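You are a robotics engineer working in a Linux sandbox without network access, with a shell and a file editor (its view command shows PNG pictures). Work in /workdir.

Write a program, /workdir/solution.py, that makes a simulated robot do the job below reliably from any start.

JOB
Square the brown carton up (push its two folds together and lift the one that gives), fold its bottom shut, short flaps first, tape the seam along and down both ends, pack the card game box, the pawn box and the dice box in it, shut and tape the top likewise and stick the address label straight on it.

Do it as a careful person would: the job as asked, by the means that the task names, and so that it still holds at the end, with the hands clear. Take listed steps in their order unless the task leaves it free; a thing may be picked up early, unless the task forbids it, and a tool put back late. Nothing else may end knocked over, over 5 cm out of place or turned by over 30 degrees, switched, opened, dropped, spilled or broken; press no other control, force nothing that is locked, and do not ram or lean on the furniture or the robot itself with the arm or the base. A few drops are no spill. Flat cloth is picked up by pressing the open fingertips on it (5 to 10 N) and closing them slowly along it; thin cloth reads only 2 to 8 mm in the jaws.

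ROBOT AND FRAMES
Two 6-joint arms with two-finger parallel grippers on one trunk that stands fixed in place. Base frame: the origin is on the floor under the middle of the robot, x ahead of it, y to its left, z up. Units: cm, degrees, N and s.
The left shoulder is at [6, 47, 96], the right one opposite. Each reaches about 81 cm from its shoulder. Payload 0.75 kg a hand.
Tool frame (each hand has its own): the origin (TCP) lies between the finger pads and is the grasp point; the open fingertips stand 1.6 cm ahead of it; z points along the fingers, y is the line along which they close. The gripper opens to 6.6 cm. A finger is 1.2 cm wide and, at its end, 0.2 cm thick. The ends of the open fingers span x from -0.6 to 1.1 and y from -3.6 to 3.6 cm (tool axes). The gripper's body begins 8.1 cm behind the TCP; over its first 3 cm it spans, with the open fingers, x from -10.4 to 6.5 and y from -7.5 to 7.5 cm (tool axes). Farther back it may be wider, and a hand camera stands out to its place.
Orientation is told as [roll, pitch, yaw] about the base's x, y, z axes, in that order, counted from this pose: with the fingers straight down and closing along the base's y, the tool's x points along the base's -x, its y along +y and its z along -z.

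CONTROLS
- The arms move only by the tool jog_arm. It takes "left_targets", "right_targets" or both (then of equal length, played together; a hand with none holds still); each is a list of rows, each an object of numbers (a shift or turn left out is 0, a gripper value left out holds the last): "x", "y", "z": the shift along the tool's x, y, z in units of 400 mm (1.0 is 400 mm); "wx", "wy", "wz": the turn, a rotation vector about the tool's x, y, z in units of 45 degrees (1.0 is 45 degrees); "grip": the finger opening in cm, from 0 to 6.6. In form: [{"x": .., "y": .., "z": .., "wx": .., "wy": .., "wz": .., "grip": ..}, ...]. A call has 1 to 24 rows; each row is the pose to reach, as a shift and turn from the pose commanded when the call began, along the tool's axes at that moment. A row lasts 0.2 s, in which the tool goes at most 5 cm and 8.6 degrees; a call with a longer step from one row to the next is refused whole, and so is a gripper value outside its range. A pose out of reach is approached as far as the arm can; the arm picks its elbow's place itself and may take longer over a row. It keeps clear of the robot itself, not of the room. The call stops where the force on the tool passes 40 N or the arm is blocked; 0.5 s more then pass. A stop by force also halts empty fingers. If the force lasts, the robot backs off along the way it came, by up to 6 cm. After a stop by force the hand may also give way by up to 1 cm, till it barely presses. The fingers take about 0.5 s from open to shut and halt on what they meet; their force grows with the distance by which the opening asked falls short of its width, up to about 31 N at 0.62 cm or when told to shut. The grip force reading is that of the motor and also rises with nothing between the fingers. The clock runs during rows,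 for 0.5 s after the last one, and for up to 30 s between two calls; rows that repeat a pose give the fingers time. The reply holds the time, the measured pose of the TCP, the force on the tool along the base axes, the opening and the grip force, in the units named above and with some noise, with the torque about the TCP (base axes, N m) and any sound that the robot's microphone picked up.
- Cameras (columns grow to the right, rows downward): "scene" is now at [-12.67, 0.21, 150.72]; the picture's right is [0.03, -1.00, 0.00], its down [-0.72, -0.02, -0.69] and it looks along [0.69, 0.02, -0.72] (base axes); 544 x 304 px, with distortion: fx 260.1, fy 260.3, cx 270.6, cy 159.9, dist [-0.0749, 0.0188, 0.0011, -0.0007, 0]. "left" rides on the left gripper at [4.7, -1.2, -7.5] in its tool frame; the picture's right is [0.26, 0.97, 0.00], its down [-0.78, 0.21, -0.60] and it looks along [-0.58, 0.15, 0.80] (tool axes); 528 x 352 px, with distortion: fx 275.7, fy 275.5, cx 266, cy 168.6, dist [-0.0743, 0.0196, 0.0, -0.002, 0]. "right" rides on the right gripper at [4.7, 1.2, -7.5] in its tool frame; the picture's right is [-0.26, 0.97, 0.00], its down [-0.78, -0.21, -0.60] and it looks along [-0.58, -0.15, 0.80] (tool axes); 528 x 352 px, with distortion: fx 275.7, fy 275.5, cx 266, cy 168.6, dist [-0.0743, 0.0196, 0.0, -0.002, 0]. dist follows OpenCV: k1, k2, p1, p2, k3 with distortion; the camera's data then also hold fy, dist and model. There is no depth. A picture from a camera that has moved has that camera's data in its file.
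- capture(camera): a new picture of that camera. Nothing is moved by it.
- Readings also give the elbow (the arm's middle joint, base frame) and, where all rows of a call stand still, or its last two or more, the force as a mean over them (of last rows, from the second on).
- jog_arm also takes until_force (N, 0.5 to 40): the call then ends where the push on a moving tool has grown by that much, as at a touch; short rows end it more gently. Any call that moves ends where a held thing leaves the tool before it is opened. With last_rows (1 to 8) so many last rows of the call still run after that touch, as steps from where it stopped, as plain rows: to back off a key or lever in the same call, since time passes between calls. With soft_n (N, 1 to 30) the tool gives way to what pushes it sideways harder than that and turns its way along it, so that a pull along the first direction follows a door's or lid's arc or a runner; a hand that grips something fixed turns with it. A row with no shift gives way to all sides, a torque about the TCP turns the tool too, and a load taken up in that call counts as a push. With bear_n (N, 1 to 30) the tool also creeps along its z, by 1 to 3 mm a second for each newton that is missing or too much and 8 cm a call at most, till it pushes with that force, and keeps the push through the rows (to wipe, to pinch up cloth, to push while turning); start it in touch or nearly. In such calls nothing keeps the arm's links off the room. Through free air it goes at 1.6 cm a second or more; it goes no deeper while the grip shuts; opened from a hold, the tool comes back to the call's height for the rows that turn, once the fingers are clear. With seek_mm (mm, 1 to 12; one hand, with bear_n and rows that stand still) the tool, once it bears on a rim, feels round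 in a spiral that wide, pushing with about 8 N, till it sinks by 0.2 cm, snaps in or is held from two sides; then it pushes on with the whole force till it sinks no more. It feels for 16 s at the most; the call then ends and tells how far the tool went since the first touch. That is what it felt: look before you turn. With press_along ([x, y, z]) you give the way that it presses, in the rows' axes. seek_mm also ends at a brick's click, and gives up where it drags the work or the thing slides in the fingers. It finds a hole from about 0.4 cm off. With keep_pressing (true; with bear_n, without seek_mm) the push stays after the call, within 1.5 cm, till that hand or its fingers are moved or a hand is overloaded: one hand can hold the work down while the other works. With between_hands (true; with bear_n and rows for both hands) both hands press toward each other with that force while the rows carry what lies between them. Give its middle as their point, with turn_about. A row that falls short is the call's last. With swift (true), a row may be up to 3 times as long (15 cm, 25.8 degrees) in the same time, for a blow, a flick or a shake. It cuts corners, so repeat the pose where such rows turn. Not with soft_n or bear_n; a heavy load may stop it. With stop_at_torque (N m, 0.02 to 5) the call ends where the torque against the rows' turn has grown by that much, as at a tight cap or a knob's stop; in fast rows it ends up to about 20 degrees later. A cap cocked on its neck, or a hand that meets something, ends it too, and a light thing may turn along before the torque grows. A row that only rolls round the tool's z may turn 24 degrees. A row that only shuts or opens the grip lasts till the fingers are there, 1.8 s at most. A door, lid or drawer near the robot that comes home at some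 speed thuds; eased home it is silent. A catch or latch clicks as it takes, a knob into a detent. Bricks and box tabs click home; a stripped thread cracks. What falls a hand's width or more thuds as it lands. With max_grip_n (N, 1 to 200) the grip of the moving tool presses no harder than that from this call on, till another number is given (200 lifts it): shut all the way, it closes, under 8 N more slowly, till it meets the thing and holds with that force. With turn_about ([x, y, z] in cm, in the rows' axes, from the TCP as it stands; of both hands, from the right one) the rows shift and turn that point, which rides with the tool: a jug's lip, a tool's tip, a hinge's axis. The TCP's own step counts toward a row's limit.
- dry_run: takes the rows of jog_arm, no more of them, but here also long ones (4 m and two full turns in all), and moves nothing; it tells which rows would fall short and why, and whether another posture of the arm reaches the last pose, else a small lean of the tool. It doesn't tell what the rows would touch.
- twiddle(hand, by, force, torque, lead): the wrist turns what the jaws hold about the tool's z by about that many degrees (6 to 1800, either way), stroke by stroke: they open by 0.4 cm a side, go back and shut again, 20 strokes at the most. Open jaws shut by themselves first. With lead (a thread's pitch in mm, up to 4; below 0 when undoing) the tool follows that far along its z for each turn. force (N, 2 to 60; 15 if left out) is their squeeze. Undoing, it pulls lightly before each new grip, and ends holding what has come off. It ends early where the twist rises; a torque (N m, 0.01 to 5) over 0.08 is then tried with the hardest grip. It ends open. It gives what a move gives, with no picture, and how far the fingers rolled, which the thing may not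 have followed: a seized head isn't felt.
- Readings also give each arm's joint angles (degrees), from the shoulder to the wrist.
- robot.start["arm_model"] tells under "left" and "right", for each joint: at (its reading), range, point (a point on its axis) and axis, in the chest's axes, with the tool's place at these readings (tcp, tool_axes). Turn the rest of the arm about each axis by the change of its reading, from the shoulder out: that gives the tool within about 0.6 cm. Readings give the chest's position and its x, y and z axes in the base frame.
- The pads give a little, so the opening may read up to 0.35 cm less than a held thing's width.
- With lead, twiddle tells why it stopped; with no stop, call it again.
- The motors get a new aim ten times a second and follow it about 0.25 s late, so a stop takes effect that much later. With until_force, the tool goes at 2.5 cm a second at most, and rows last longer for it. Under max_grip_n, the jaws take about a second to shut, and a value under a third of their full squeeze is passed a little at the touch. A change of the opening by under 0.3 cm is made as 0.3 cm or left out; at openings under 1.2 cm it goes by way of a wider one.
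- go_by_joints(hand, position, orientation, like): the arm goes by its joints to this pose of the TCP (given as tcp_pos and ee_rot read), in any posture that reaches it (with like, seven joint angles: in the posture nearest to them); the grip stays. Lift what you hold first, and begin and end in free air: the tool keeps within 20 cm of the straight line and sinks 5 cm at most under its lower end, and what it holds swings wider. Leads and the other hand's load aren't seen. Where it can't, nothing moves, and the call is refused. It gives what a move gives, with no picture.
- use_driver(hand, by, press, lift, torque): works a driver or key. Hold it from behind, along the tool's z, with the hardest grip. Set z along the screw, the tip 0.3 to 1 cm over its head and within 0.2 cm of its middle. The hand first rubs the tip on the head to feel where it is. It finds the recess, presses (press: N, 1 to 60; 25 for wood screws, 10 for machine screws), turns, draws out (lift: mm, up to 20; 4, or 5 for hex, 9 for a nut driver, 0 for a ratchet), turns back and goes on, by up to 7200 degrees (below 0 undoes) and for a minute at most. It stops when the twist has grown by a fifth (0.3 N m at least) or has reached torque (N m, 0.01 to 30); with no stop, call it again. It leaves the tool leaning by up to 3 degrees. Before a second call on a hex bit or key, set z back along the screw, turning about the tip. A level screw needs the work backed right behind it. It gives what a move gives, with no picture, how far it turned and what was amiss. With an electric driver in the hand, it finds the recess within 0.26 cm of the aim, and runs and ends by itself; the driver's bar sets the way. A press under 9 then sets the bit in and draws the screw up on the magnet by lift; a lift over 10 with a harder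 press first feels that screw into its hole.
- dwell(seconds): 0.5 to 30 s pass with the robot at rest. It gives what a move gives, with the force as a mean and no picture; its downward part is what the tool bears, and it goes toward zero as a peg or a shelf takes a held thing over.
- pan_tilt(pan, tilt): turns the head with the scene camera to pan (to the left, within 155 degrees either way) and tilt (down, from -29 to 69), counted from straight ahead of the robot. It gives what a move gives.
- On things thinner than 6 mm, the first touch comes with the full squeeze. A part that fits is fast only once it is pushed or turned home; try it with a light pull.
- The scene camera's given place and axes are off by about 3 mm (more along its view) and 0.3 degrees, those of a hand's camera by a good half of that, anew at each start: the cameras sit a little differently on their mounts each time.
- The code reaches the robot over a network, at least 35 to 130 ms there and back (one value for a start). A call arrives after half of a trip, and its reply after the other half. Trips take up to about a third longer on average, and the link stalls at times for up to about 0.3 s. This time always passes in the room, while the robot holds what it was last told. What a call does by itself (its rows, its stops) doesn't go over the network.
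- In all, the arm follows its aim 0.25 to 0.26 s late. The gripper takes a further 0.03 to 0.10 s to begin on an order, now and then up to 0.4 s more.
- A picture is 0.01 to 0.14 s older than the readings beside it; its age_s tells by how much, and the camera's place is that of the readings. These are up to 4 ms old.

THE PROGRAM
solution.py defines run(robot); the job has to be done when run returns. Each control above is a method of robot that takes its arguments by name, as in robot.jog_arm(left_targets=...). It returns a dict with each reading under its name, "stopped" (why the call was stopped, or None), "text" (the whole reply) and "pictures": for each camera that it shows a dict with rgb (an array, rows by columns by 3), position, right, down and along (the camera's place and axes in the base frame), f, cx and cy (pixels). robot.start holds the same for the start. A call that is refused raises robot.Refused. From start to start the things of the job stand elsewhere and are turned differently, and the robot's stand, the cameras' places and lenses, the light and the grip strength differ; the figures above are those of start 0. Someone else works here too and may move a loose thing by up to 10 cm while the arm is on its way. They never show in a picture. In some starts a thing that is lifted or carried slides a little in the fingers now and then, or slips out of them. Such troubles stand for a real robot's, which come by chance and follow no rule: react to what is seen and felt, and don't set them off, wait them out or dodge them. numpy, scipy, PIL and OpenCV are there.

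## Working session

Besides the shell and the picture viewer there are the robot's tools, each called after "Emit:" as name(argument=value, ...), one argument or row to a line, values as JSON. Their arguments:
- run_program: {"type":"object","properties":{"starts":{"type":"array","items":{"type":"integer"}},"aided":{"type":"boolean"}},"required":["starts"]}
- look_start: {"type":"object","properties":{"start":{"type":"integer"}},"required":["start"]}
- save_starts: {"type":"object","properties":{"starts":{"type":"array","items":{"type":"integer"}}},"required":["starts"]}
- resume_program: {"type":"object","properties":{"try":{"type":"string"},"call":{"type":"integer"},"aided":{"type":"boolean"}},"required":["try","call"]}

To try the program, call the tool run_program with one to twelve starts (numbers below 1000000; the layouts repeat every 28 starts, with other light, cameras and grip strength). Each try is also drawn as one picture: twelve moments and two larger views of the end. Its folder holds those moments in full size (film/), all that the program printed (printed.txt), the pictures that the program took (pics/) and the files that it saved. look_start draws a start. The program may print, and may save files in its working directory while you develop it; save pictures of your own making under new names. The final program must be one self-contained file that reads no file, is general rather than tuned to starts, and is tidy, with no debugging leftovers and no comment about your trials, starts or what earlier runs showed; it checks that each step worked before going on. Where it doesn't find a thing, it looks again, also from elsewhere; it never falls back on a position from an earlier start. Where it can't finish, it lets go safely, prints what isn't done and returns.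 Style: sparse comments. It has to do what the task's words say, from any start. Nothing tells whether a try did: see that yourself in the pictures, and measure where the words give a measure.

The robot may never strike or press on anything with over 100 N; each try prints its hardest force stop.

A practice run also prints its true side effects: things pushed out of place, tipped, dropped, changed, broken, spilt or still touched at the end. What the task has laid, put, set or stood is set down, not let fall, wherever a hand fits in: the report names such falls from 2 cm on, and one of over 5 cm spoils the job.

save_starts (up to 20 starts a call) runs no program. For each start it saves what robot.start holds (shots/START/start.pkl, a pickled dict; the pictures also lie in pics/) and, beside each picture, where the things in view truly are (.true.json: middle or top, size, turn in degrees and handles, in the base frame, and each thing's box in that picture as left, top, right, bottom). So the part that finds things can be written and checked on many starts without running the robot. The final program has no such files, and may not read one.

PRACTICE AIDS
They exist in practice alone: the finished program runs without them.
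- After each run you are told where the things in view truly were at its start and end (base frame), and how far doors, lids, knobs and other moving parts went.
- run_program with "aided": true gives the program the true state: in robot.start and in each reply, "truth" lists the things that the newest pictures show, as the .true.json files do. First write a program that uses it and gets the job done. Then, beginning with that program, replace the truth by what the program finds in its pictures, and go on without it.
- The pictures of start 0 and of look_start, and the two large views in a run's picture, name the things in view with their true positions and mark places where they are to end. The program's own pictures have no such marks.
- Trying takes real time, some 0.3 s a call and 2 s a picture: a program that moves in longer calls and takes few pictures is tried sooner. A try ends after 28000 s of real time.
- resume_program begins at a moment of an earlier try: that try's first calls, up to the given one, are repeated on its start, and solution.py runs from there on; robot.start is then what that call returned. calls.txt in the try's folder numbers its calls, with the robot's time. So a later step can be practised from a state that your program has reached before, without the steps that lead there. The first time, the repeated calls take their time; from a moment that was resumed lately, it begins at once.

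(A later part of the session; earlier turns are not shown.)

```bash
cd /workdir && cat src/30_board.py src/35_sight.py src/40_carton.py
```

```text
MAT = (18.4, 43.4)


def board_lines():
    """Points and tangents on the mat's 5 cm grid and, running clockwise, on its rim."""
    points, tangents, rim = [], [], []
    for axis in (0, 1):
        along = np.eye(3)[1 - axis]
        runs = np.arange(0.6 - MAT[1 - axis], MAT[1 - axis] - 0.5, 1.0)
        grid = [(c, 1, False) for c in range(-40, 41, 5) if abs(c) < MAT[axis] - 1]
        for place, way, edge in grid + [(s * MAT[axis], s * (1 - 2 * axis), True) for s in (-1, 1)]:
            points += [np.eye(3)[axis] * place + along * r for r in runs]
            tangents += [along * way] * len(runs)
            rim += [edge] * len(runs)
    return np.array(points), np.array(tangents), np.array(rim)


LINE_POINTS, LINE_TANGENTS, ON_RIM = board_lines()


def match_board(camera, board, reach):
    points = board @ LINE_POINTS
    uv, normal, rgb = camera.across(points, LINE_TANGENTS @ board.R.T, reach + 3)
    grey, sat = np.log(rgb.mean(2) + 8), saturation(rgb)

    def at(a, k):
        return a[:, 6 + k:a.shape[1] - 6 + k]

    ridge = at(grey, 0) - np.maximum(at(grey, -6) + at(grey, -4), at(grey, 6) + at(grey, 4)) / 2
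    ridge[(at(sat, 0) > 0.3) | (at(grey, 0) < np.log(45)) | (np.abs(at(grey, -6) - at(grey, 6)) > 0.12)] = 0
    edge = (at(rgb, 2) - at(rgb, -2))[..., 0] / 255
    edge[(at(sat, -6) > 0.3) | (at(grey, -6) < np.log(40)) | (at(rgb, 3)[..., 0] < 140)] = 0
    offset, height = peaks(np.where(ON_RIM[:, None], edge / 0.12, ridge / 0.03))
    found = height > 1
    return found, (uv + offset[:, None] * normal)[found], normal[found]


def fit_board(camera, board, place, x, spread, reaches):
    """Refines x so that the lines fit; place(x) gives the camera and the board."""
    for reach in reaches:
        found, seen, normal = match_board(*place(x), reach)

        def misses(x):
            moved, there = place(x)
            return np.r_[((moved.project(there @ LINE_POINTS[found]) - seen) * normal).sum(1), 2 * x / spread]

        fit = least_squares(misses, x, loss='cauchy', f_scale=max(reach / 6, 0.4), max_nfev=15)
        x = fit.x
    good = np.abs(fit.fun[:-len(x)]) < 0.5
    return x, int(good.sum()), fit.jac[:-len(x)][good]


def locate_camera(camera, board, slack):
    """The camera's true pose and its covariance from the board's lines, or None."""
    spread = np.repeat([slack, 0.25 * slack + 0.2], 3)
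    starts = [np.zeros(6)]
    if slack > 2:
        starts += [np.r_[2.3 * (np.array(s) * 2 - 1), 0, 0, 0] for s in np.ndindex(2, 2, 2)]
    reaches = (16, 9, 5, 3) if slack > 1 else (8, 4, 3)
    fits = [fit_board(camera, board, lambda x: (camera.at(camera.pose.nudged(x)), board), x, spread, reaches)
            for x in starts]
    x, count, J = max(fits, key=lambda fit: fit[1] - 20 * np.linalg.norm(fit[0][3:]))
    if count < 50 or np.abs(x / spread).max() > 4:
        return None
    return camera.pose.nudged(x), np.linalg.inv(J.T @ J / 0.5 ** 2 + np.diag(0.1 / spread ** 2))


def ground(camera, centre, half, step, z=TABLE):
    """The picture laid flat on a level: colours and points on a grid along the axes of centre."""
    a, b = np.meshgrid(*(np.arange(-h, h + 1e-6, step) for h in half), indexing='ij')
    points = centre @ np.stack([a, b, 0 * a], -1)
    points[..., 2] = z
    return camera.sample(points), points


def find_board(camera):
    """The board's pose: x away from the robot, y to the left along its length."""
    rgb, points = ground(camera, flat_pose(50, -10, 0), (60, 90), 1.0)
    grey = np.nan_to_num((saturation(rgb) < 0.22) & (rgb.mean(2) > 45)).astype(np.float32)
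    a, b = np.meshgrid(np.arange(-38, 39), np.arange(-56, 57), indexing='ij')
    best = (0, None)
    for yaw in range(-30, 31, 2):
        local = np.abs(np.stack([a, b, 0 * a], -1) @ turn(Z * yaw))
        out = np.maximum(local[..., 0] - MAT[0], local[..., 1] - MAT[1])
        shape = ((out < 0) & (out > -4)).astype(np.float32) - ((out > 0) & (out < 3))
        score = cv2.filter2D(grey, -1, shape, borderType=cv2.BORDER_CONSTANT)
        if score.max() > best[0]:
            best = (score.max(), (*points[np.unravel_index(score.argmax(), score.shape)][:2], yaw))
    if best[1] is None:
        return None
    x, count, _ = fit_board(camera, None, lambda x: (camera, flat_pose(*(best[1] + x))), np.zeros(3),
                            vec(3, 3, 3), (8, 4, 3))
    return flat_pose(*(best[1] + x)) if count > 50 else None


def likeness(camera, colour, grey):
    """For each pixel, from -1 to 1, whether it has this colour; grey is the mat's colour in this camera."""
    red, green, blue = np.moveaxis(np.log((cv2.GaussianBlur(camera.image, (0, 0), 0.5) + 10) / (grey + 10)), -1, 0)
    warm, yellow = red - green, green - blue
    lead = {'green': lambda: np.minimum(-warm - 0.14, yellow),
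            'blue': lambda: np.minimum(blue - red - 0.2, -2 * yellow - 0.08),
            'red': lambda: np.minimum(warm - 0.27, warm - 1.3 * yellow - 0.15),
            'brown': lambda: np.minimum(yellow + warm / 2 - 0.25, 2 * warm + 0.1),
            'white': lambda: np.minimum(green - 0.25, 1.0 - 3 * np.hypot(warm, yellow)) / 3}[colour]()
    return np.clip(lead / 0.12, -1, 1).astype(np.float32)


def parallelogram(corner, a, b):
    return np.array([corner, corner + a, corner + a + b, corner + b])


def box_faces(low, high):
    sides = np.diag(vec(*high) - low)
    return np.array([parallelogram(low + far * sides[k], sides[k - 1], sides[k - 2]) for k in range(3) for far in (0, 1)])


def in_view(eye, points, faces):
    """Which of the points no face hides."""
    a, b = faces[:, 1] - faces[:, 0], faces[:, 3] - faces[:, 0]
    frames = np.linalg.inv(np.stack([a, b, np.cross(a, b)], 1))
    start, rays = (eye - faces[:, :1]) @ frames, (points - eye) @ frames
    part = -start[..., 2] / (rays[..., 2] + 1e-9)
    hits = np.abs(start[..., :2] + part[..., None] * rays[..., :2] - 0.5).max(-1) < 0.495
    return ~(hits & (part > 0) & ((1 - part) * np.linalg.norm(points - eye, axis=1) > 0.7)).any(0)


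class Sight:
    """Judges how well a shape of one colour agrees with a picture.

    A shape is a set of four-sided faces and, for each of their edges, how plainly it should show."""
    FINE = 3

    def __init__(self, camera, evidence, hidden):
        self.camera = camera
        self.evidence = cv2.resize(evidence * ~hidden, None, fx=self.FINE, fy=self.FINE)
        self.tones = cv2.GaussianBlur(np.log(camera.image + 25), (0, 0), 0.5)
        self.tones[hidden] = np.nan

    def cover(self, faces, margin=0):
        """The shape's silhouette and the evidence round it."""
        uv, size = (self.camera.project(faces) + 0.5) * self.FINE - 0.5, np.array(self.evidence.shape[::-1])
        low = np.clip(uv.min((0, 1)).astype(int) - margin, 0, size - 1)
        high = np.clip(uv.max((0, 1)).astype(int) + margin + 2, low + 1, size)
        mask = np.zeros((high - low)[::-1], np.uint8)
        for face in np.round((uv - low) * 16).astype(np.int32):
            cv2.fillConvexPoly(mask, face, 1, shift=4)
        return mask, self.evidence[low[1]:high[1], low[0]:high[0]]

    def edges(self, faces, weights):
        """Length in pixels and strength, from 0 to 1, of the pieces of edge that are in view."""
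        starts, runs = faces[weights > 0], (np.roll(faces, -1, 1) - faces)[weights > 0]
        points = (starts[:, None] + runs[:, None] * np.linspace(0.07, 0.93, 8)[:, None]).reshape(-1, 3)
        uv = self.camera.project(points)
        along = np.repeat(uv[7::8] - uv[::8], 8, 0) / 7
        length = np.linalg.norm(along, axis=1) + 1e-6
        normal = 0.8 * along[:, ::-1] * (1, -1) / length[:, None]
        step = np.linalg.norm(np.subtract(*self.camera.pixels([uv + normal, uv - normal], self.tones)), axis=1)
        shown = in_view(self.camera.pose.p, points, faces) & ~np.isnan(step)
        return (length * np.repeat(weights[weights > 0], 8))[shown], step[shown] / (step[shown] + 0.3)

    def score(self, faces, weights):
        mask, evidence = self.cover(faces)
        length, strength = self.edges(faces, weights)
        return cv2.mean(evidence, mask)[0] * cv2.countNonZero(mask) / self.FINE ** 2 + 2.5 * length @ (strength - 0.15)

    def fit(self, shape, x, steps, rounds=2):
        """The values near x for which shape(x) agrees best."""
        for k in range(rounds):
            simplex = np.vstack([x, x + np.diag(steps) * (-0.4) ** k])
            x = minimize(lambda x: -self.score(*shape(x)), x, method='Nelder-Mead',
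                         options=dict(initial_simplex=simplex, xatol=0.1, fatol=1.0, maxfev=45 * len(x))).x
        return x

    def search(self, shape, guesses, steps, keep=4):
        guesses = sorted(guesses, key=lambda x: -self.score(*shape(x)))[:keep]
        best = max((self.fit(shape, vec(*x), steps, 1) for x in guesses), key=lambda x: self.score(*shape(x)))
        return self.fit(shape, best, vec(*steps) / 2)

    def quality(self, faces):
        """How much more of the colour there is inside the shape than just outside; 0 if it is mostly hidden."""
        centimetre = self.FINE * self.camera.f[0] / np.linalg.norm(faces.mean((0, 1)) - self.camera.pose.p)
        mask, evidence = self.cover(faces, int(1.5 * centimetre))
        away = cv2.distanceTransform(1 - mask, cv2.DIST_L2, 3) / centimetre
        inside, outside = (evidence[part & (evidence != 0)] > 0 for part in (mask > 0, (away > 0.5) & (away < 1.4)))
        if len(inside) < max(0.4 * mask.sum(), 10 * centimetre ** 2) or not len(outside):
            return 0.0
        return inside.mean() - outside.mean()

    def blobs(self, z, least):
        """Middles, on this level, of the patches of the colour that have at least so many pixels."""
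        mask = cv2.morphologyEx((self.evidence > 0).astype(np.uint8), cv2.MORPH_CLOSE, np.ones((7, 7), np.uint8))
        _, _, stats, middles = cv2.connectedComponentsWithStats(mask)
        middles = middles[1:][stats[1:, cv2.CC_STAT_AREA] > least * self.FINE ** 2]
        return self.camera.on_level((middles + 0.5) / self.FINE - 0.5, z) if len(middles) else np.zeros((0, 3))


LONG, WIDE, HIGH, FLAP, CARD = 22.0, 16.0, 10.0, 8.0, 0.4
FAR_END, NEAR_END, LEFT_SIDE, RIGHT_SIDE = range(4)
LYING = np.array([[0.0, 0, 1], [1, 0, 0], [0, 1, 0]])


class Carton:
    """Its frame lies in the middle of the tube: x along the seam, z toward the end that is worked on."""

    def __init__(self, pose, angle=90.0, flaps=(0, 0, 0, 0), sealed=False):
        self.pose, self.angle, self.flaps, self.sealed = pose, angle, vec(*flaps), sealed

    @classmethod
    def lying(cls, base, angle):
        """Lying on a long wall; the base frame is under the middle of that wall, with x along the tube."""
        return cls(base @ Pose((0, -WIDE / 2 * cosd(angle), CARD + WIDE / 2 * sind(angle)), LYING), angle)

    @classmethod
    def standing(cls, x, y, yaw, angle, flaps=(0, 0, 0, 0), sealed=False):
        return cls(flat_pose(x, y, yaw, TABLE + HIGH / 2 + 0.05 + (CARD / 2 if sealed else FLAP)), angle, flaps, sealed)

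    @property
    def upright(self):
        return self.pose.R[2, 2] > 0.7

    @property
    def base(self):
        return self.pose @ Carton.lying(Pose(), self.angle).pose.inv()

    @property
    def rim(self):
        return self.pose @ Pose(Z * HIGH / 2)

    def other_end(self):
        return Carton(self.pose @ Pose(R=turn(180 * X)), 180 - self.angle)

    def wall(self, side):
        """Middle of the wall's inner face, half its length, its direction and its outward normal."""
        slant, sign = vec(-cosd(self.angle), sind(self.angle), 0), 1 - 2 * (side % 2)
        if side >= LEFT_SIDE:
            return sign * slant * WIDE / 2, LONG / 2, X, sign * Y
        return sign * X * LONG / 2, WIDE / 2, slant, sign * np.cross(slant, Z)

    def flap(self, side, angle, end=1):
        """Middle of the flap's hinge, the way to its free edge and its outward normal."""
        middle, _, _, normal = self.wall(side)
        hinge = middle + normal * CARD / 2 + end * Z * (HIGH / 2 + (0.04 if side >= LEFT_SIDE else -0.3))
        return hinge, end * Z * cosd(angle) - normal * sind(angle), normal * cosd(angle) + end * Z * sind(angle)

    def shape(self):
        faces, weights = [], []
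        for side, angle in enumerate(self.flaps):
            (_, half, along, normal), (hinge, way, _) = self.wall(side), self.flap(side, angle)
            span, corner = along * (2 * half + CARD), hinge - along * (half + CARD / 2)
            foot = -Z * (hinge[2] + HIGH / 2 + (CARD / 2 if self.sealed else FLAP))
            covered = side < LEFT_SIDE and min(self.flaps[2:]) > 70
            faces += [parallelogram(corner + normal * CARD / 4, span, foot), parallelogram(corner, span, way * FLAP)]
            weights += [(min(abs(angle) / 30, 1), 0.5, 1, 0.5), vec(0, 0.6, side < LEFT_SIDE or angle < 84, 0.6) * (not covered)]
        return self.pose @ np.array(faces), np.array(weights)

    def block(self):
        x, y = LONG / 2 + CARD + WIDE / 2 * abs(cosd(self.angle)), CARD + WIDE / 2 * sind(self.angle)
        below, above = CARD if self.sealed else FLAP, max(CARD, FLAP * cosd(self.flaps).max())
        return Block(self.pose, (-x, -y, -HIGH / 2 - below), (x, y, HIGH / 2 + above))
```

```bash
cd /workdir && cat src/45_tape.py src/50_station.py
```

```text
# The gun's frame: the origin in the roller, x from the handle to the roller, y toward the roll.
GUN_TILT, GUN_PIVOT = 45, vec(-19.3, 3.35, 0)
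GUN_OUTLINE = np.array([(x, y, z) for x, y in ((1, -1), (0, 3), (-7, 10), (-14, 10), (-12, 0.5)) for z in (-2.9, 2.7)]
                       + [(-29.5, 3.35, 0)])
WALL_ROLL, TOP_ROLL = 12.6, 1.5


def gun_grip(tilt):
    """The tool in the gun's frame once the gun has swung by this angle in the fingers."""
    return tip((-18.7, 3.35, -1.7), turn(180 * Z) @ DOWN).turned(-tilt * Y, vec(-18.7, 0, -1.3))


GUN_GRIP = gun_grip(GUN_TILT)


def tipped(gun, angle):
    """The tool's pose when it has raised the lying gun about its nose by this angle."""
    return gun.turned(gun.R @ Y * angle, gun @ vec(1.0, -0.5, -2.9)) @ gun_grip(angle)


def gun_at(x, z, slope, y=0.0):
    """The gun in the frame on the carton's top, whose x runs along the seam away from the robot."""
    axes = np.column_stack([vec(cosd(slope), 0, -sind(slope)), vec(sind(slope), 0, cosd(slope)), -Y])
    return Pose((x, y, z), axes)


class Strip:
    """Lays tape with the held gun; the rip of the roll tells that it sticks."""

    def __init__(self, body, top):
        self.body, self.arm, self.top = body, body.right, top
        self.skew = self.slide = self.aside = self.lean = 0.0
        self.force = 4.5

    def held(self, skew):
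        return GUN_GRIP.turned(-Z * skew, GUN_PIVOT).shifted(-X * self.slide)

    def roller(self, skew=None):
        return (self.top.inv() @ self.arm.pose @ self.held(self.skew if skew is None else skew).inv()).p

    def go(self, x, z, slope, push=np.zeros(3), speed=4):
        self.arm.contact = self.held(self.skew).inv().p
        pose = self.top @ gun_at(x, z, slope, self.aside + self.lean) @ self.held(self.skew)
        self.body.move(self.arm, pose, speed=speed, push={self.arm: self.top.R @ push})
        P('~', np.round(self.roller(), 1), f'e{slope:.0f} f{np.linalg.norm(push):.1f} sk{self.skew:.0f} sl{self.slide:.1f} y{self.aside:.1f}{self.lean:+.1f}', f'w{self.arm.opening}', SPY.last.get('heard', '')) #dev
        if self.arm.opening < 1.2:
            raise Failed('the tape gun has slipped out of the hand')

    @staticmethod
    def place(face, along):
        """Where the roller stands on this face, the gun's slope there, and the face's normal."""
        if face == 'top':
            return along, TOP_ROLL, 73 + 0.7 * along, Z
        return (WALL_ROLL, along, 95, X) if face == 'far' else (-WALL_ROLL, along, 24, -X)

    def hover(self, face, along, gap, speed=4):
        x, z, slope, normal = self.place(face, along)
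        self.skew = self.lean = 0.0
        self.go(x + gap * normal[0], z + gap * normal[2], slope, speed=speed)

    def press(self, face, along, force):
        """Rolls there under this force, and learns from the touch how the gun has given way in the fingers."""
        x, z, slope, normal = self.place(face, along)
        self.go(x, z, slope, -force * normal)
        if face == 'far':
            self.skew = min(np.arange(-3, 16, 0.25), key=lambda skew: abs(self.roller(skew)[0] - x))
        else:
            self.slide = np.clip(self.slide + (self.roller() - (x, 0, z)) @ normal, -2, 2)
        self.lean = np.clip(self.lean + 0.6 * (self.aside - self.roller()[1]), -0.6, 0.6)

    def land(self, face, along):
        self.hover(face, along, 0.6)
        self.body.settle(self.arm)
        self.press(face, along, 3)
        self.press(face, along, self.force)

    def bear_down(self, face, along):
        for force in np.arange(self.force, 8.1, 0.8):
            if force > self.force:
                self.press(face, along, force)
            if self.body.heard('rip'):
                self.force = min(max(self.force, force + 0.5 * (force > self.force)), 7.0)
                return True
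        return False

    def stick(self, face, behind, along):
        """Rolls on to this place; where no tape comes, tries again to either side."""
        if behind != along:
            self.body.heard('rip')
            self.press(face, along, self.force)
        if self.bear_down(face, along):
            return True
        middle = self.aside
        for shift in (0.8, -0.8, 1.7, -1.7):
            self.hover(face, along, 1.0)
            self.aside = middle + shift
            self.hover(face, behind, 1.0)
            self.land(face, behind)
            if behind != along:
                self.body.heard('rip')
                self.press(face, along, self.force)
            if self.bear_down(face, along):
                self.aside += 0.2 * np.sign(shift)
                return True
        self.hover(face, along, 1.0)
        self.aside = middle
        self.land(face, along)
        return False

    def run(self, face, stations, halfway=None):
        """Tapes one face; tells at how many of the stations tape came."""
        self.body.heard('rip')
        self.land(face, stations[0])
        stuck = 0
        for k, along in enumerate(stations[:-1]):
            stuck += self.stick(face, stations[max(k - 1, 0)], along)
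            if k == 2 and halfway:
                halfway()
        self.press(face, stations[-1], self.force)
        P(face, f'{stuck}/{len(stations) - 1} f{self.force:.1f} sk{self.skew:.0f} sl{self.slide:.1f} y{self.aside:.1f}') #dev
        self.hover(face, stations[-1], 1.2)
        return stuck


BOXES = {'card game box': vec(9.0, 5.6, 2.2), 'pawn box': vec(7.0, 5.2, 3.0), 'dice box': vec(5.8, 4.0, 2.0)}
COLOURS = {'tape gun': 'blue', 'label': 'white', 'card game box': 'green', 'pawn box': 'blue', 'dice box': 'red',
           'carton': 'brown'}
# For each rigid thing: how high its frame lies over the board, and its corners in that frame.
BOUNDS = {'tape gun': (2.9, (-29.5, -1.2, -2.9), (1.2, 11.4, 2.7)), 'label': (7.5, (-5.7, -3.8, -0.05), (5.7, 3.8, 0)),
          **{name: (0, size * (-0.5, -0.5, 0), size * (0.5, 0.5, 1)) for name, size in BOXES.items()}}


def coloured_shape(name):
    """Faces and edge weights of the part of a thing that has its colour: of the gun, the handle and the hub."""
    if name != 'tape gun':
        return box_faces(*BOUNDS[name][1:]), np.full((6, 4), 0.25 if name == 'label' else 0.5)
    hub = [vec(-10.5, 6, 2.6) + 3.7 * np.array([0 * X, *(heading(a + b) for b in (0, 22.5, 45))]) for a in range(0, 360, 45)]
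    return np.vstack([box_faces((-29.5, 2.1, -1.6), (-16.5, 4.6, 1.6)), hub]), np.array([[0.5] * 4] * 6 + [[0, 1, 1, 0]] * 8)


class Station(Body):
    """Finds the things on the board and keeps track of them."""

    def look(self, arm, slack=0.7, learn=True):
        """A picture of this hand's camera, placed by the board's lines where they show."""
        camera = self.picture(arm.name).at(arm.camera_pose())
        found = locate_camera(camera, self.board, slack)
        if found is None:
            return camera
        if learn:
            arm.learn(*found)
        expected = np.diag(np.repeat([0.6 * slack, 0.3 * slack], 3) ** 2)
        change = expected @ np.linalg.solve(expected + found[1], found[0].minus(arm.camera_pose()))
        return camera.at(arm.camera_pose().nudged(change))

    def overview(self):
        camera = self.picture('scene')
        return camera.at(camera.pose.nudged(self.head_error))

    def park(self, *arms):
        for arm in arms:
            pose = Pose((24, 52 * arm.side, 108), DOWN)
            if np.linalg.norm(pose.p - arm.goal.p) > 2:
                self.reach(arm, pose)

    def views(self, arms):
        """Pictures of the board, from the head and then from the hands that are free to move."""
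        self.park(*arms)
        yield self.overview()
        yield self.overview()
        for arm in arms:
            for y in (28, 8) if arm is self.left else (-42, -18):
                self.reach(arm, Pose((30, y, 112), DOWN), grip=6.6)
                yield self.look(arm)
            self.park(arm)

    def get_bearings(self):
        for arm in self.arms:
            self.jump(arm, arm.solve(Pose((30, 38 * arm.side, 108), DOWN), arm.joints)[0])
        self.park(*self.arms)
        for pan, tilt in ((-12, 50), (0, 45), (-25, 55)):
            self.take(self.robot.pan_tilt(pan=pan, tilt=tilt))
            camera = self.picture('scene')
            self.board = find_board(camera)
            found = self.board and locate_camera(camera, self.board, 0.3)
            if found:
                break
        else:
            raise Failed('the packing board was not found')
        self.head_error, self.backdrop = found[0].minus(camera.pose), camera.at(found[0])
        self.things['leaflet'] = Block(self.board, (24, -60, 0), (60, 60, 26))
        views = {self.right: [((40, -42, 100), (0, 20, 0)), ((45, -30, 97), (20, 0, 90)), ((40, -18, 99), (10, -5, -50))],
                 self.left: [((36, 22, 100), (-10, 20, 0)), ((45, 22, 99), (-5, 0, -90)), ((40, 16, 99), (-25, 0, 40))]}
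        for k in range(3):
            self.drive({arm: [Pose(poses[k][0], from_rpy(poses[k][1]))] for arm, poses in views.items()}, spin=40)
            for arm in views:
                self.look(arm, slack=(3, 1.5, 1.5)[k])
        for arm in views:
            if np.sqrt(np.diag(arm.doubt)[:6]).max() > 1.5:
                raise Failed(f'the {arm.name} camera could not be placed on the board')

    def hidden(self, camera, names):
        """The pixels that the robot or these things may cover."""
        solids = [self.things[name].points() for name in names if name in self.things]
        for arm in self.arms:
            if camera.name == arm.name:
                solids += [arm.pose @ finger_points(arm.opening, side, 0.15) for side in (-1, 1)]
            elif camera.name == 'scene':
                points, radii = arm.hull(arm.joints + arm.errors[:6])
                solids += [arm.pose @ HAND, *(arm.pose @ finger_points(arm.opening, side, 0.5) for side in (-1, 1))]
                solids += [middle + 5 * np.vstack([camera.pose.R.T, -camera.pose.R.T]) for middle in points[radii > 0]]
        return camera.covered(solids)

    def sight(self, camera, name):
        mat = self.board @ (np.random.default_rng(0).uniform(-1, 1, (3000, 3)) * (*MAT, 0))
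        colours = np.nan_to_num(camera.sample(mat))
        colours = colours[(saturation(colours) < 0.3) & (colours.min(1) > 40)]
        grey = np.median(colours, 0) if len(colours) > 20 else np.full(3, 110.0)
        evidence = likeness(camera, COLOURS[name], grey)
        if name == 'carton':
            others = ['tape gun', *BOXES]
            if camera.name == 'scene':
                # Wood is brown too, so beside the mat only what has changed counts.
                change = cv2.GaussianBlur(np.log((camera.image + 10) / (self.backdrop.image + 10)), (0, 0), 0.7)
                change = np.linalg.norm(change - np.median(change, (0, 1)), axis=-1)
                wood = likeness(self.backdrop, 'brown', grey) > -0.5
                wood &= ~camera.covered([Block(self.board, (-MAT[0], -MAT[1], 0), (*MAT, 0)).points()])
                evidence[wood] = np.minimum(evidence, np.clip(4 * change - 0.8, -0.5, 0.5))[wood]
        else:
            others = {'tape gun': ['pawn box'], 'pawn box': ['tape gun']}.get(name, [])
        return Sight(camera, evidence, self.hidden(camera, others))

    def note(self, name, pose):
        self.things[name] = Block(pose, *BOUNDS[name][1:])
        if name == 'label':
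            self.things['feeder'] = Block(pose, (-3.4, -6, -7.5), (8.6, 6, 0))

    def locate(self, camera, name, near=None):
        """The pose of a thing that lies on the board, near a given one or anywhere; None if it doesn't show."""
        sight, (faces, weights), z = self.sight(camera, name), coloured_shape(name), TABLE + BOUNDS[name][0]

        def shape(x):
            return flat_pose(*x, z) @ faces, weights

        if near:
            groups = [[(*near.p[:2], near.yaw)]]
        else:
            middle = faces[:6].mean((0, 1))
            groups = [[(*(p - turn(Z * yaw) @ middle)[:2], yaw) for yaw in range(-90, 270 if name == 'tape gun' else 90, 10)]
                      for p in sight.blobs(z + middle[2], 40) if (np.abs(self.board.inv() @ p)[:2] < np.add(MAT, 8)).all()]
        fits = [sight.search(shape, guesses, (0.7, 0.7, 7), 2) for guesses in groups]
        quality, x = max(((sight.quality(shape(x)[0]), x) for x in fits), key=lambda fit: fit[0], default=(0, None))
        self.seen = quality, sight, x is not None and shape(x) #dev
        return flat_pose(*x, z) if quality > 0.45 else None

    def find(self, name, arms=None, camera=None):
        for camera in itertools.chain([camera] if camera else [], self.views(self.arms if arms is None else arms)):
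            pose = self.locate(camera, name)
            if pose:
                TP(self, name, pose) #dev
                return self.note(name, pose)
        raise Failed(f'the {name} was not found')

    def expect(self, carton):
        self.carton, self.things['carton'] = carton, carton.block()
        return carton

    def locate_carton(self, camera, like, anywhere):
        """The carton, lying or standing as the given one does; None if it doesn't show."""
        sight, flaps = self.sight(camera, 'carton'), like.flaps.copy()
        frame, steps = like.pose if like.upright else like.base, vec(1, 1, 4, 5)

        def made(x):
            if like.upright:
                return Carton.standing(*x[:3], np.clip(x[3], 45, 135), flaps, like.sealed)
            return Carton.lying(flat_pose(*x[:3]), np.clip(x[3], 2, 135))

        def shape(x):
            return made(x).shape()

        def flap_score(side, angle):
            flaps[side] = angle
            return sight.score(*shape(x)) - 0.05 * abs(angle - like.flaps[side])

        x = vec(*frame.p[:2], frame.yaw, like.angle)
        if anywhere:
            angles = (like.angle,) if like.upright else (4, 30, 55, 80)
            guesses = [(*(self.board @ vec(a, b, 0))[:2], frame.yaw + yaw, angle) for a in range(-12, 13, 3)
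                       for b in range(-21, 25, 3) for yaw in range(-45, 46, 15) for angle in angles]
        else:
            guesses = x + np.array(list(itertools.product((-1, 0, 1), repeat=4))) * steps * 1.2
        x = sight.search(shape, guesses, steps * (1 + anywhere))
        for _ in range(2 * like.upright):
            for side in range(4):
                flaps[side] = max(range(-9, 112, 3), key=lambda angle: flap_score(side, angle))
            x = sight.fit(shape, x, steps / 2)
        self.seen = sight.quality(shape(x)[0]), sight, shape(x) #dev
        return made(x) if sight.quality(shape(x)[0]) > 0.7 else None

    def see_carton(self, like, arms=None):
        self.expect(like)
        for camera in self.views(self.arms if arms is None else arms):
            carton = self.locate_carton(camera, like, False) or self.locate_carton(camera, like, True)
            if carton:
                TS(self, carton) #dev
                return self.expect(carton)
        raise Failed('the carton was not found')

    def survey(self):
        camera = next(self.views(self.arms))
        for name in BOUNDS:
            self.find(name, camera=camera)
        self.see_carton(Carton.lying(self.board, 4))

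    def spot(self, y=-17):
        """Where on the board, near this y, the hands can best work on the carton."""
        x, y, _ = self.board.inv() @ vec(43, y, TABLE)
        return (self.board @ vec(np.clip(x, -10.5, 3), np.clip(y, -10, 8), 0))[:2]
```

```bash
cd /workdir && sed -n 1,250p src/60_steps.py
```

```text
class Job(Station):
    def square_up(self, force):
        """Pushes the folds together, lifts the right one and bends it on past square, against the spring-back."""
        left, right = self.arms
        start, first = self.carton.base, self.carton.angle
        across = start.R @ Y
        shift = min(max(start.p[1] + 17, 6), (self.board.inv() @ start.p)[1] + 9)

        def base(angle):
            return start.shifted(-across * np.interp(angle, (45, 60, 75, 88), (0, min(shift, 7), min(shift, 12), shift)))

        def stop(angle, lean, off=0.0, up=0.0):
            tilt = np.interp(angle, (15, 45, 60, 75, 88), (22, 28, 35, 40, 44))
            axes = turn(Z * lean[0]) @ turn(-Y * lean[1]) @ aim(heading(-90, 90 - tilt), X)
            touch = vec(-2.5, LONG / 2 + 0.3 + off, 1.1 * sind(tilt) + angle / 90 + up)
            return base(angle) @ tip(touch, axes, (-0.55, 0, 1.6))

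        def lift(angle, off=0.0, up=0.0):
            tilt = np.interp(angle, (30, 70, 100, 150), (3.5, 10, 10, 4))
            touch = vec(-2.5, 6.5 - LONG / 2 - WIDE * cosd(angle) - off, 2 * CARD + WIDE * sind(angle) + up)
            return base(angle) @ tip(touch, from_rpy((tilt, 0, 0)), (0, 3.3, 1.6))

        def press(angle, squeeze, down=0.0, up=0.0):
            self.drive({left: [stop(min(angle, 88), lean)], right: [lift(angle, up=up)]}, speed=2 + angle / 20,
                       push={left: -squeeze * across, right: squeeze * across - down * Z})
            S(left, right); TC(self) #dev
            return (left.pose.p - left.goal.p - right.pose.p + right.goal.p) @ across > -2.2

        def stops(lean):
            return [stop(0, lean, -3, 6), stop(0, lean, 1.6, 1), *(stop(angle, lean) for angle in (0, 45, 60, 75, 88)),
                    stop(88, lean, 4, 1), stop(88, lean, 5, 7)]

        lean = min(itertools.product((0, 15, 30), range(0, 31, 5)),
                   key=lambda lean: sum(lean) / 4 + self.effort(left, stops(lean), 'carton', *BOXES))
        P('shift', shift, 'lean', lean) #dev
        self.reach(right, lift(first, 1, 7), [lift(angle) for angle in (first, 45, 90, 135)], grip=6.6)
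        self.reach(left, stop(0, lean, -3, 6), stops(lean), grip=0)
        self.drive({left: [stop(0, lean, -3, 1.1), stop(0, lean, 1.6, 1.1), stop(0, lean, 1, 0.2)],
                    right: [lift(first, 1, 3), lift(first, 1, 1), lift(first, 0.8, -0.15)]}, speed=5)
        press(first, force, up=-0.15)
        stages = ((8, force), (15, force), (30, 9), (45, 7), (60, 5), (75, 4), (88, 4))
        if all(press(angle, squeeze) for angle, squeeze in stages if angle > first):
            self.drive({left: [stop(88, lean, 4, 1)], right: [lift(100, up=0.4)]}, speed=5, push={right: 2 * across - 8 * Z})
            S(left, right); TC(self) #dev
            self.move(left, stop(88, lean, 5, 7))
            self.expect(Carton.lying(base(88), 100))
            self.park(left)
            self.move(right, *(lift(angle, up=0.6) for angle in (110, 120, 128, 136)), speed=6, push={right: 1.5 * across - 6 * Z})
            S(right); TC(self) #dev
            self.move(right, *(lift(angle, up=0.8) for angle in (120, 105, 90)), lift(88, 2, 5), speed=8)
        else:
            self.drive({arm: [arm.goal.shifted(2 * arm.side * across + 5 * Z)] for arm in self.arms}, speed=8)
        self.see_carton(Carton.lying(base(88), 83))

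    def stand_up(self, azimuth):
        """Stands the lying tube on its far end, by the upper long flap of the near one."""
        arm, was = self.right, self.carton.other_end()
        goal = Carton.standing(*self.spot(), azimuth, was.angle)
        hinge, along, normal = was.flap(RIGHT_SIDE, 0)

        def carried(part, up, nearer):
            tilt = min(90, 126 * part)
            x, y, _ = was.pose.p + (goal.pose.p - was.pose.p) * min(1, 2 * part) - X * nearer * sind(180 * part)
            axes = turn(Z * (azimuth - was.pose.yaw) * part) @ was.pose.R @ turn(X * tilt)
            return Pose((x, y, TABLE + (HIGH / 2 + FLAP) * sind(tilt) + (WIDE / 2 + CARD) * cosd(tilt) + up), axes)

        def way(slant, nearer):
            grip = tip(hinge + along * 5.5 + X * sind(slant), aim(X * sind(slant) - along * cosd(slant), -normal))
            return [was.pose @ grip.shifted(along * back) for back in (7, 0)] + [
                carried(part, up, nearer) @ grip for part, up in ((0, 2.5), *((k / 7, 6) for k in range(1, 7)), (1, 2), (1, 0))]

        poses = min(itertools.starmap(way, itertools.product((10, 20, 0), (0, 4, 8))), key=lambda poses: arm.best_track(poses)[1])
        self.reach(arm, poses[0], poses[1:], grip=4)
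        self.move(arm, poses[1], speed=6)
        self.grip(arm, 0)
        S(arm) #dev
        arm.load = (0.08, 10 * Z)
        self.move(arm, *poses[2:-1], speed=8)
        arm.load = (0.0, np.zeros(3))
        S(arm); TC(self) #dev
        self.move(arm, poses[-1], speed=3)
        self.grip(arm, 4)
        self.move(arm, poses[-1].shifted(5 * Z), speed=8)
        self.see_carton(goal)

    def swivel(self, spot, azimuth):
        """Brings the standing carton to the spot and turns it, by a long flap."""
        arm = self.right

        def hand(rim, up=0.0):
            return rim @ tip((0, -WIDE / 2 - CARD / 2, 5.5 + up), aim(-Z, Y))

        for _ in range(4):
            was = self.carton
            goal = Carton.standing(*spot, azimuth, was.angle, was.flaps, was.sealed)
            miss = goal.pose.minus(was.pose)
            if abs(miss[2]) < 4 and np.linalg.norm(miss[3:]) < 2:
                return
            way = [hand(was.rim.toward(goal.rim, t), 1.5) for t in np.linspace(0, 1, 7)]
            way = arm.either_way([hand(was.rim, 5), hand(was.rim), *way, hand(goal.rim), hand(goal.rim, 5)])
            self.reach(arm, way[0], way[1:], grip=4)
            self.move(arm, way[1], speed=8)
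            self.grip(arm, 0)
            self.move(arm, *way[2:-2], speed=8)
            self.move(arm, way[-2], speed=3)
            self.grip(arm, 4)
            self.move(arm, way[-1], speed=8)
            self.see_carton(goal)
        raise Failed('the carton could not be turned')

    def fold_short_flaps(self):
        """Both at once and with the pads' edges, so that the carton neither slides nor shears."""
        carton = self.carton

        def gap(angle):
            return np.interp(angle, (45, 75), (3.0, 1.3))

        def hand(arm, angle, off=0.0, up=0.0):
            side = NEAR_END if arm is self.left else FAR_END
            hinge, along, normal = carton.flap(side, angle)
            dip, lever = np.interp(angle, (90, 130), (55, 63)), np.interp(angle, (45, 90), (6.0, 5.2))
            axes = aim(-carton.wall(side)[3] * cosd(dip) - Z * sind(dip), arm.side * Z)
            touch = hinge + along * lever + normal * (CARD / 2 + off) + up * Z
            return carton.pose @ tip(touch, axes, (0, -arm.side * gap(angle) / 2, 1.6))

        for arm in (self.right, self.left):
            self.reach(arm, hand(arm, 0, 3, 3), [hand(arm, angle) for angle in (0, 30, 60, 90, 118)], grip=3)
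        self.drive({arm: [hand(arm, 0, 1)] for arm in self.arms}, speed=8)
        for angle, inward, down in ((8, 1.5, 0), (20, 3, 0.5), (35, 4, 2), (50, 3.5, 3), (70, 2, 4), (90, 0, 5), (118, -1, 5)):
            self.drive({arm: [hand(arm, angle)] for arm in self.arms}, speed=4, grip=gap(angle), firm=True,
                       push={arm: carton.pose.R @ vec(arm.side * inward, 0, -down) for arm in self.arms})
            if angle in (35, 70, 118): TC(self) #dev
        self.drive({arm: [hand(arm, 90), hand(arm, 60), hand(arm, 35, 1, 3)] for arm in self.arms}, speed=6)
        carton.flaps[:2] = 62
        self.see_carton(carton)

    def crease(self, side, seconds):
        """Squeezes a short flap against its wall until it stays below the rim."""
        arm, carton = self.right, self.carton
        middle, _, slant, normal = carton.wall(side)

        def hand(up):
            return carton.rim @ tip(middle - 1.7 * normal + 2 * slant + up * Z, pointing(180 - carton.angle, 76))

        self.reach(arm, hand(9.5), [hand(-4.1)], grip=6.6)
        self.move(arm, hand(5), speed=10)
        self.move(arm, hand(-4.1), speed=6)
        self.grip(arm, 2.0)
        self.take(self.robot.dwell(seconds=seconds))
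        TC(self) #dev
        self.grip(arm, 6.6)
        self.move(arm, hand(9.5), speed=10)
        carton.flaps[side] = 96
        self.see_carton(carton)

    def fold_long_flaps(self):
        rim, gap = self.carton.rim, 2.8

        def hand(arm, angle, off=0.0, up=0.0):
            out = CARD / 2 + off
            y, z = arm.side * (8.2 - 6 * sind(angle) + out * cosd(angle)), 6 * cosd(angle) + out * sind(angle) + up
            if arm is self.left:
                return rim @ tip((-4, y, z), aim(heading(-50, 45), Y), (0.5, gap / 2, 1.6))
            return rim @ tip((0, y, z), aim(heading(90, 48), Y), (0, -gap / 2, 1.6))

        for arm in (self.right, self.left):
            self.reach(arm, hand(arm, 0, 2, 4), [hand(arm, angle) for angle in (0, 30, 60, 90)], grip=gap)
        self.drive({arm: [hand(arm, 0, 1)] for arm in self.arms}, speed=8)
        for angle, inward, down in ((8, 1.5, 0), (20, 3, 0.5), (35, 4, 2), (50, 4, 3), (70, 3, 5), (90, 1, 8)):
            self.drive({arm: [hand(arm, angle)] for arm in self.arms}, speed=4, firm=True,
                       push={arm: rim.R @ vec(0, -arm.side * inward, -down) for arm in self.arms})
            if angle in (35, 90): TC(self) #dev
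        self.hold(rim @ tip((-6, 0, 0.2), pointing(-45, 45), (0.55, 0, 1.6)), grip=6.6)
        self.move(self.right, self.right.goal.shifted(rim.R @ vec(0, -4, 5)), speed=8)
        self.carton.flaps[2:] = 90
        self.see_carton(self.carton, held=True)

    def hold(self, pose, **options):
        self.move(self.left, pose, speed=5, push={self.left: -12 * Z}, **options)

    def take_gun(self):
        """Grips the handle lightly, lets the gun swing down in the fingers and then holds it fast."""
        arm = self.right

        def way(turned, nearer):
            gun = self.things['gun'].pose
            eased = gun.turned(Z * turned, gun @ GUN_PIVOT).shifted(-nearer * gun.R @ X)
            poses = [tipped(gun, 0), tipped(gun, 3)] + [tipped(eased, angle) for angle in np.linspace(5, GUN_TILT, 6)]
            return [poses[0].shifted(8 * Z), *poses, poses[-1].shifted(6 * Z - 2 * X)]

        easing = min(itertools.product(range(-12, 13, 4), (0, 3, 6, 9)),
                     key=lambda easing: arm.best_track(way(*easing))[1] + easing[0] ** 2 / 8 + easing[1])
        P('gun', easing) #dev
        self.reach(arm, way(*easing)[0], way(*easing)[1:], grip=5.5)
        self.settle(arm)
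        self.see_gun(arm)
        self.gun_home, self.gun_way = self.things['gun'].pose, way(*easing)
        self.move(arm, self.gun_way[1], speed=6)
        self.grip(arm, 0, 12)
        arm.load = (0.2, GUN_GRIP.inv() @ vec(-15, 4.5, 0))
        self.move(arm, *self.gun_way[2:-1], speed=6)
        self.grip(arm, 0)
        arm.load, arm.cargo = (0.35, GUN_GRIP.inv() @ vec(-12, 4.5, 0)), GUN_GRIP.inv() @ GUN_OUTLINE
        del self.things['gun']
        self.move(arm, self.gun_way[-1], speed=8)
        aside = np.r_[-14, arm.goal_joints[1:]]
        self.way_back = [np.r_[aside[:5], -65], aside, arm.goal_joints]
        self.glide(arm, aside, self.way_back[0])

    def return_gun(self):
        arm = self.right
        self.glide(arm, *self.way_back)
        self.move(arm, self.gun_way[-2].shifted(0.2 * Z), speed=6)
        arm.load, arm.cargo = (0.2, GUN_GRIP.inv() @ vec(-15, 4.5, 0)), np.zeros((0, 3))
        self.grip(arm, 0, 12)
        self.move(arm, *self.gun_way[-3:0:-1], speed=6)
        arm.load, arm.contact = (0.0, np.zeros(3)), Z
        self.grip(arm, 5.5)
        self.things['gun'] = gun_block(self.gun_home)
        self.move(arm, arm.goal.shifted(9 * Z), speed=8)

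    def tape(self):
        rim, left, right = self.carton.rim, self.left, self.right

        def make_way():
            beside = rim @ tip((0, 6.4, 0.2), pointing(-60, 38), (0.55, 0, 1.6))
            self.move(left, left.goal.shifted(2 * Z), beside.shifted(2 * Z), grip=4, speed=10)
            self.hold(beside)

        self.take_gun()
        GT(self) #dev
        strip = Strip(self, rim)
        self.move(right, rim @ gun_at(16, -3, 90, -14) @ GUN_GRIP, speed=12)
        strip.hover('far', -4.5, 2.4, speed=10)
        stuck = strip.run('far', (-4.5, -2.4, -1.4))
        strip.go(13.8, 2.8, 90)
        strip.hover('top', 8.6, 1.3)
        stuck += strip.run('top', (8.6, 5.8, 3.0, 0.2, -2.6, -5.4, -8.3, -9.5), make_way)
        strip.go(-13.8, 3.2, 26, speed=8)
        strip.hover('near', -1.0, 1.0)
        stuck += strip.run('near', (-1.0, -3.0, -3.8))
        strip.go(-16.5, -2, 26, speed=8)
        for z in (4, 8, 12):
            strip.go(-18, z, 45, speed=8)
            if self.heard('snap'):
                break
        self.move(right, rim @ gun_at(-12, 6, 70, -22) @ GUN_GRIP, speed=12)
        self.move(left, left.goal.shifted(4 * Z), speed=8)
```

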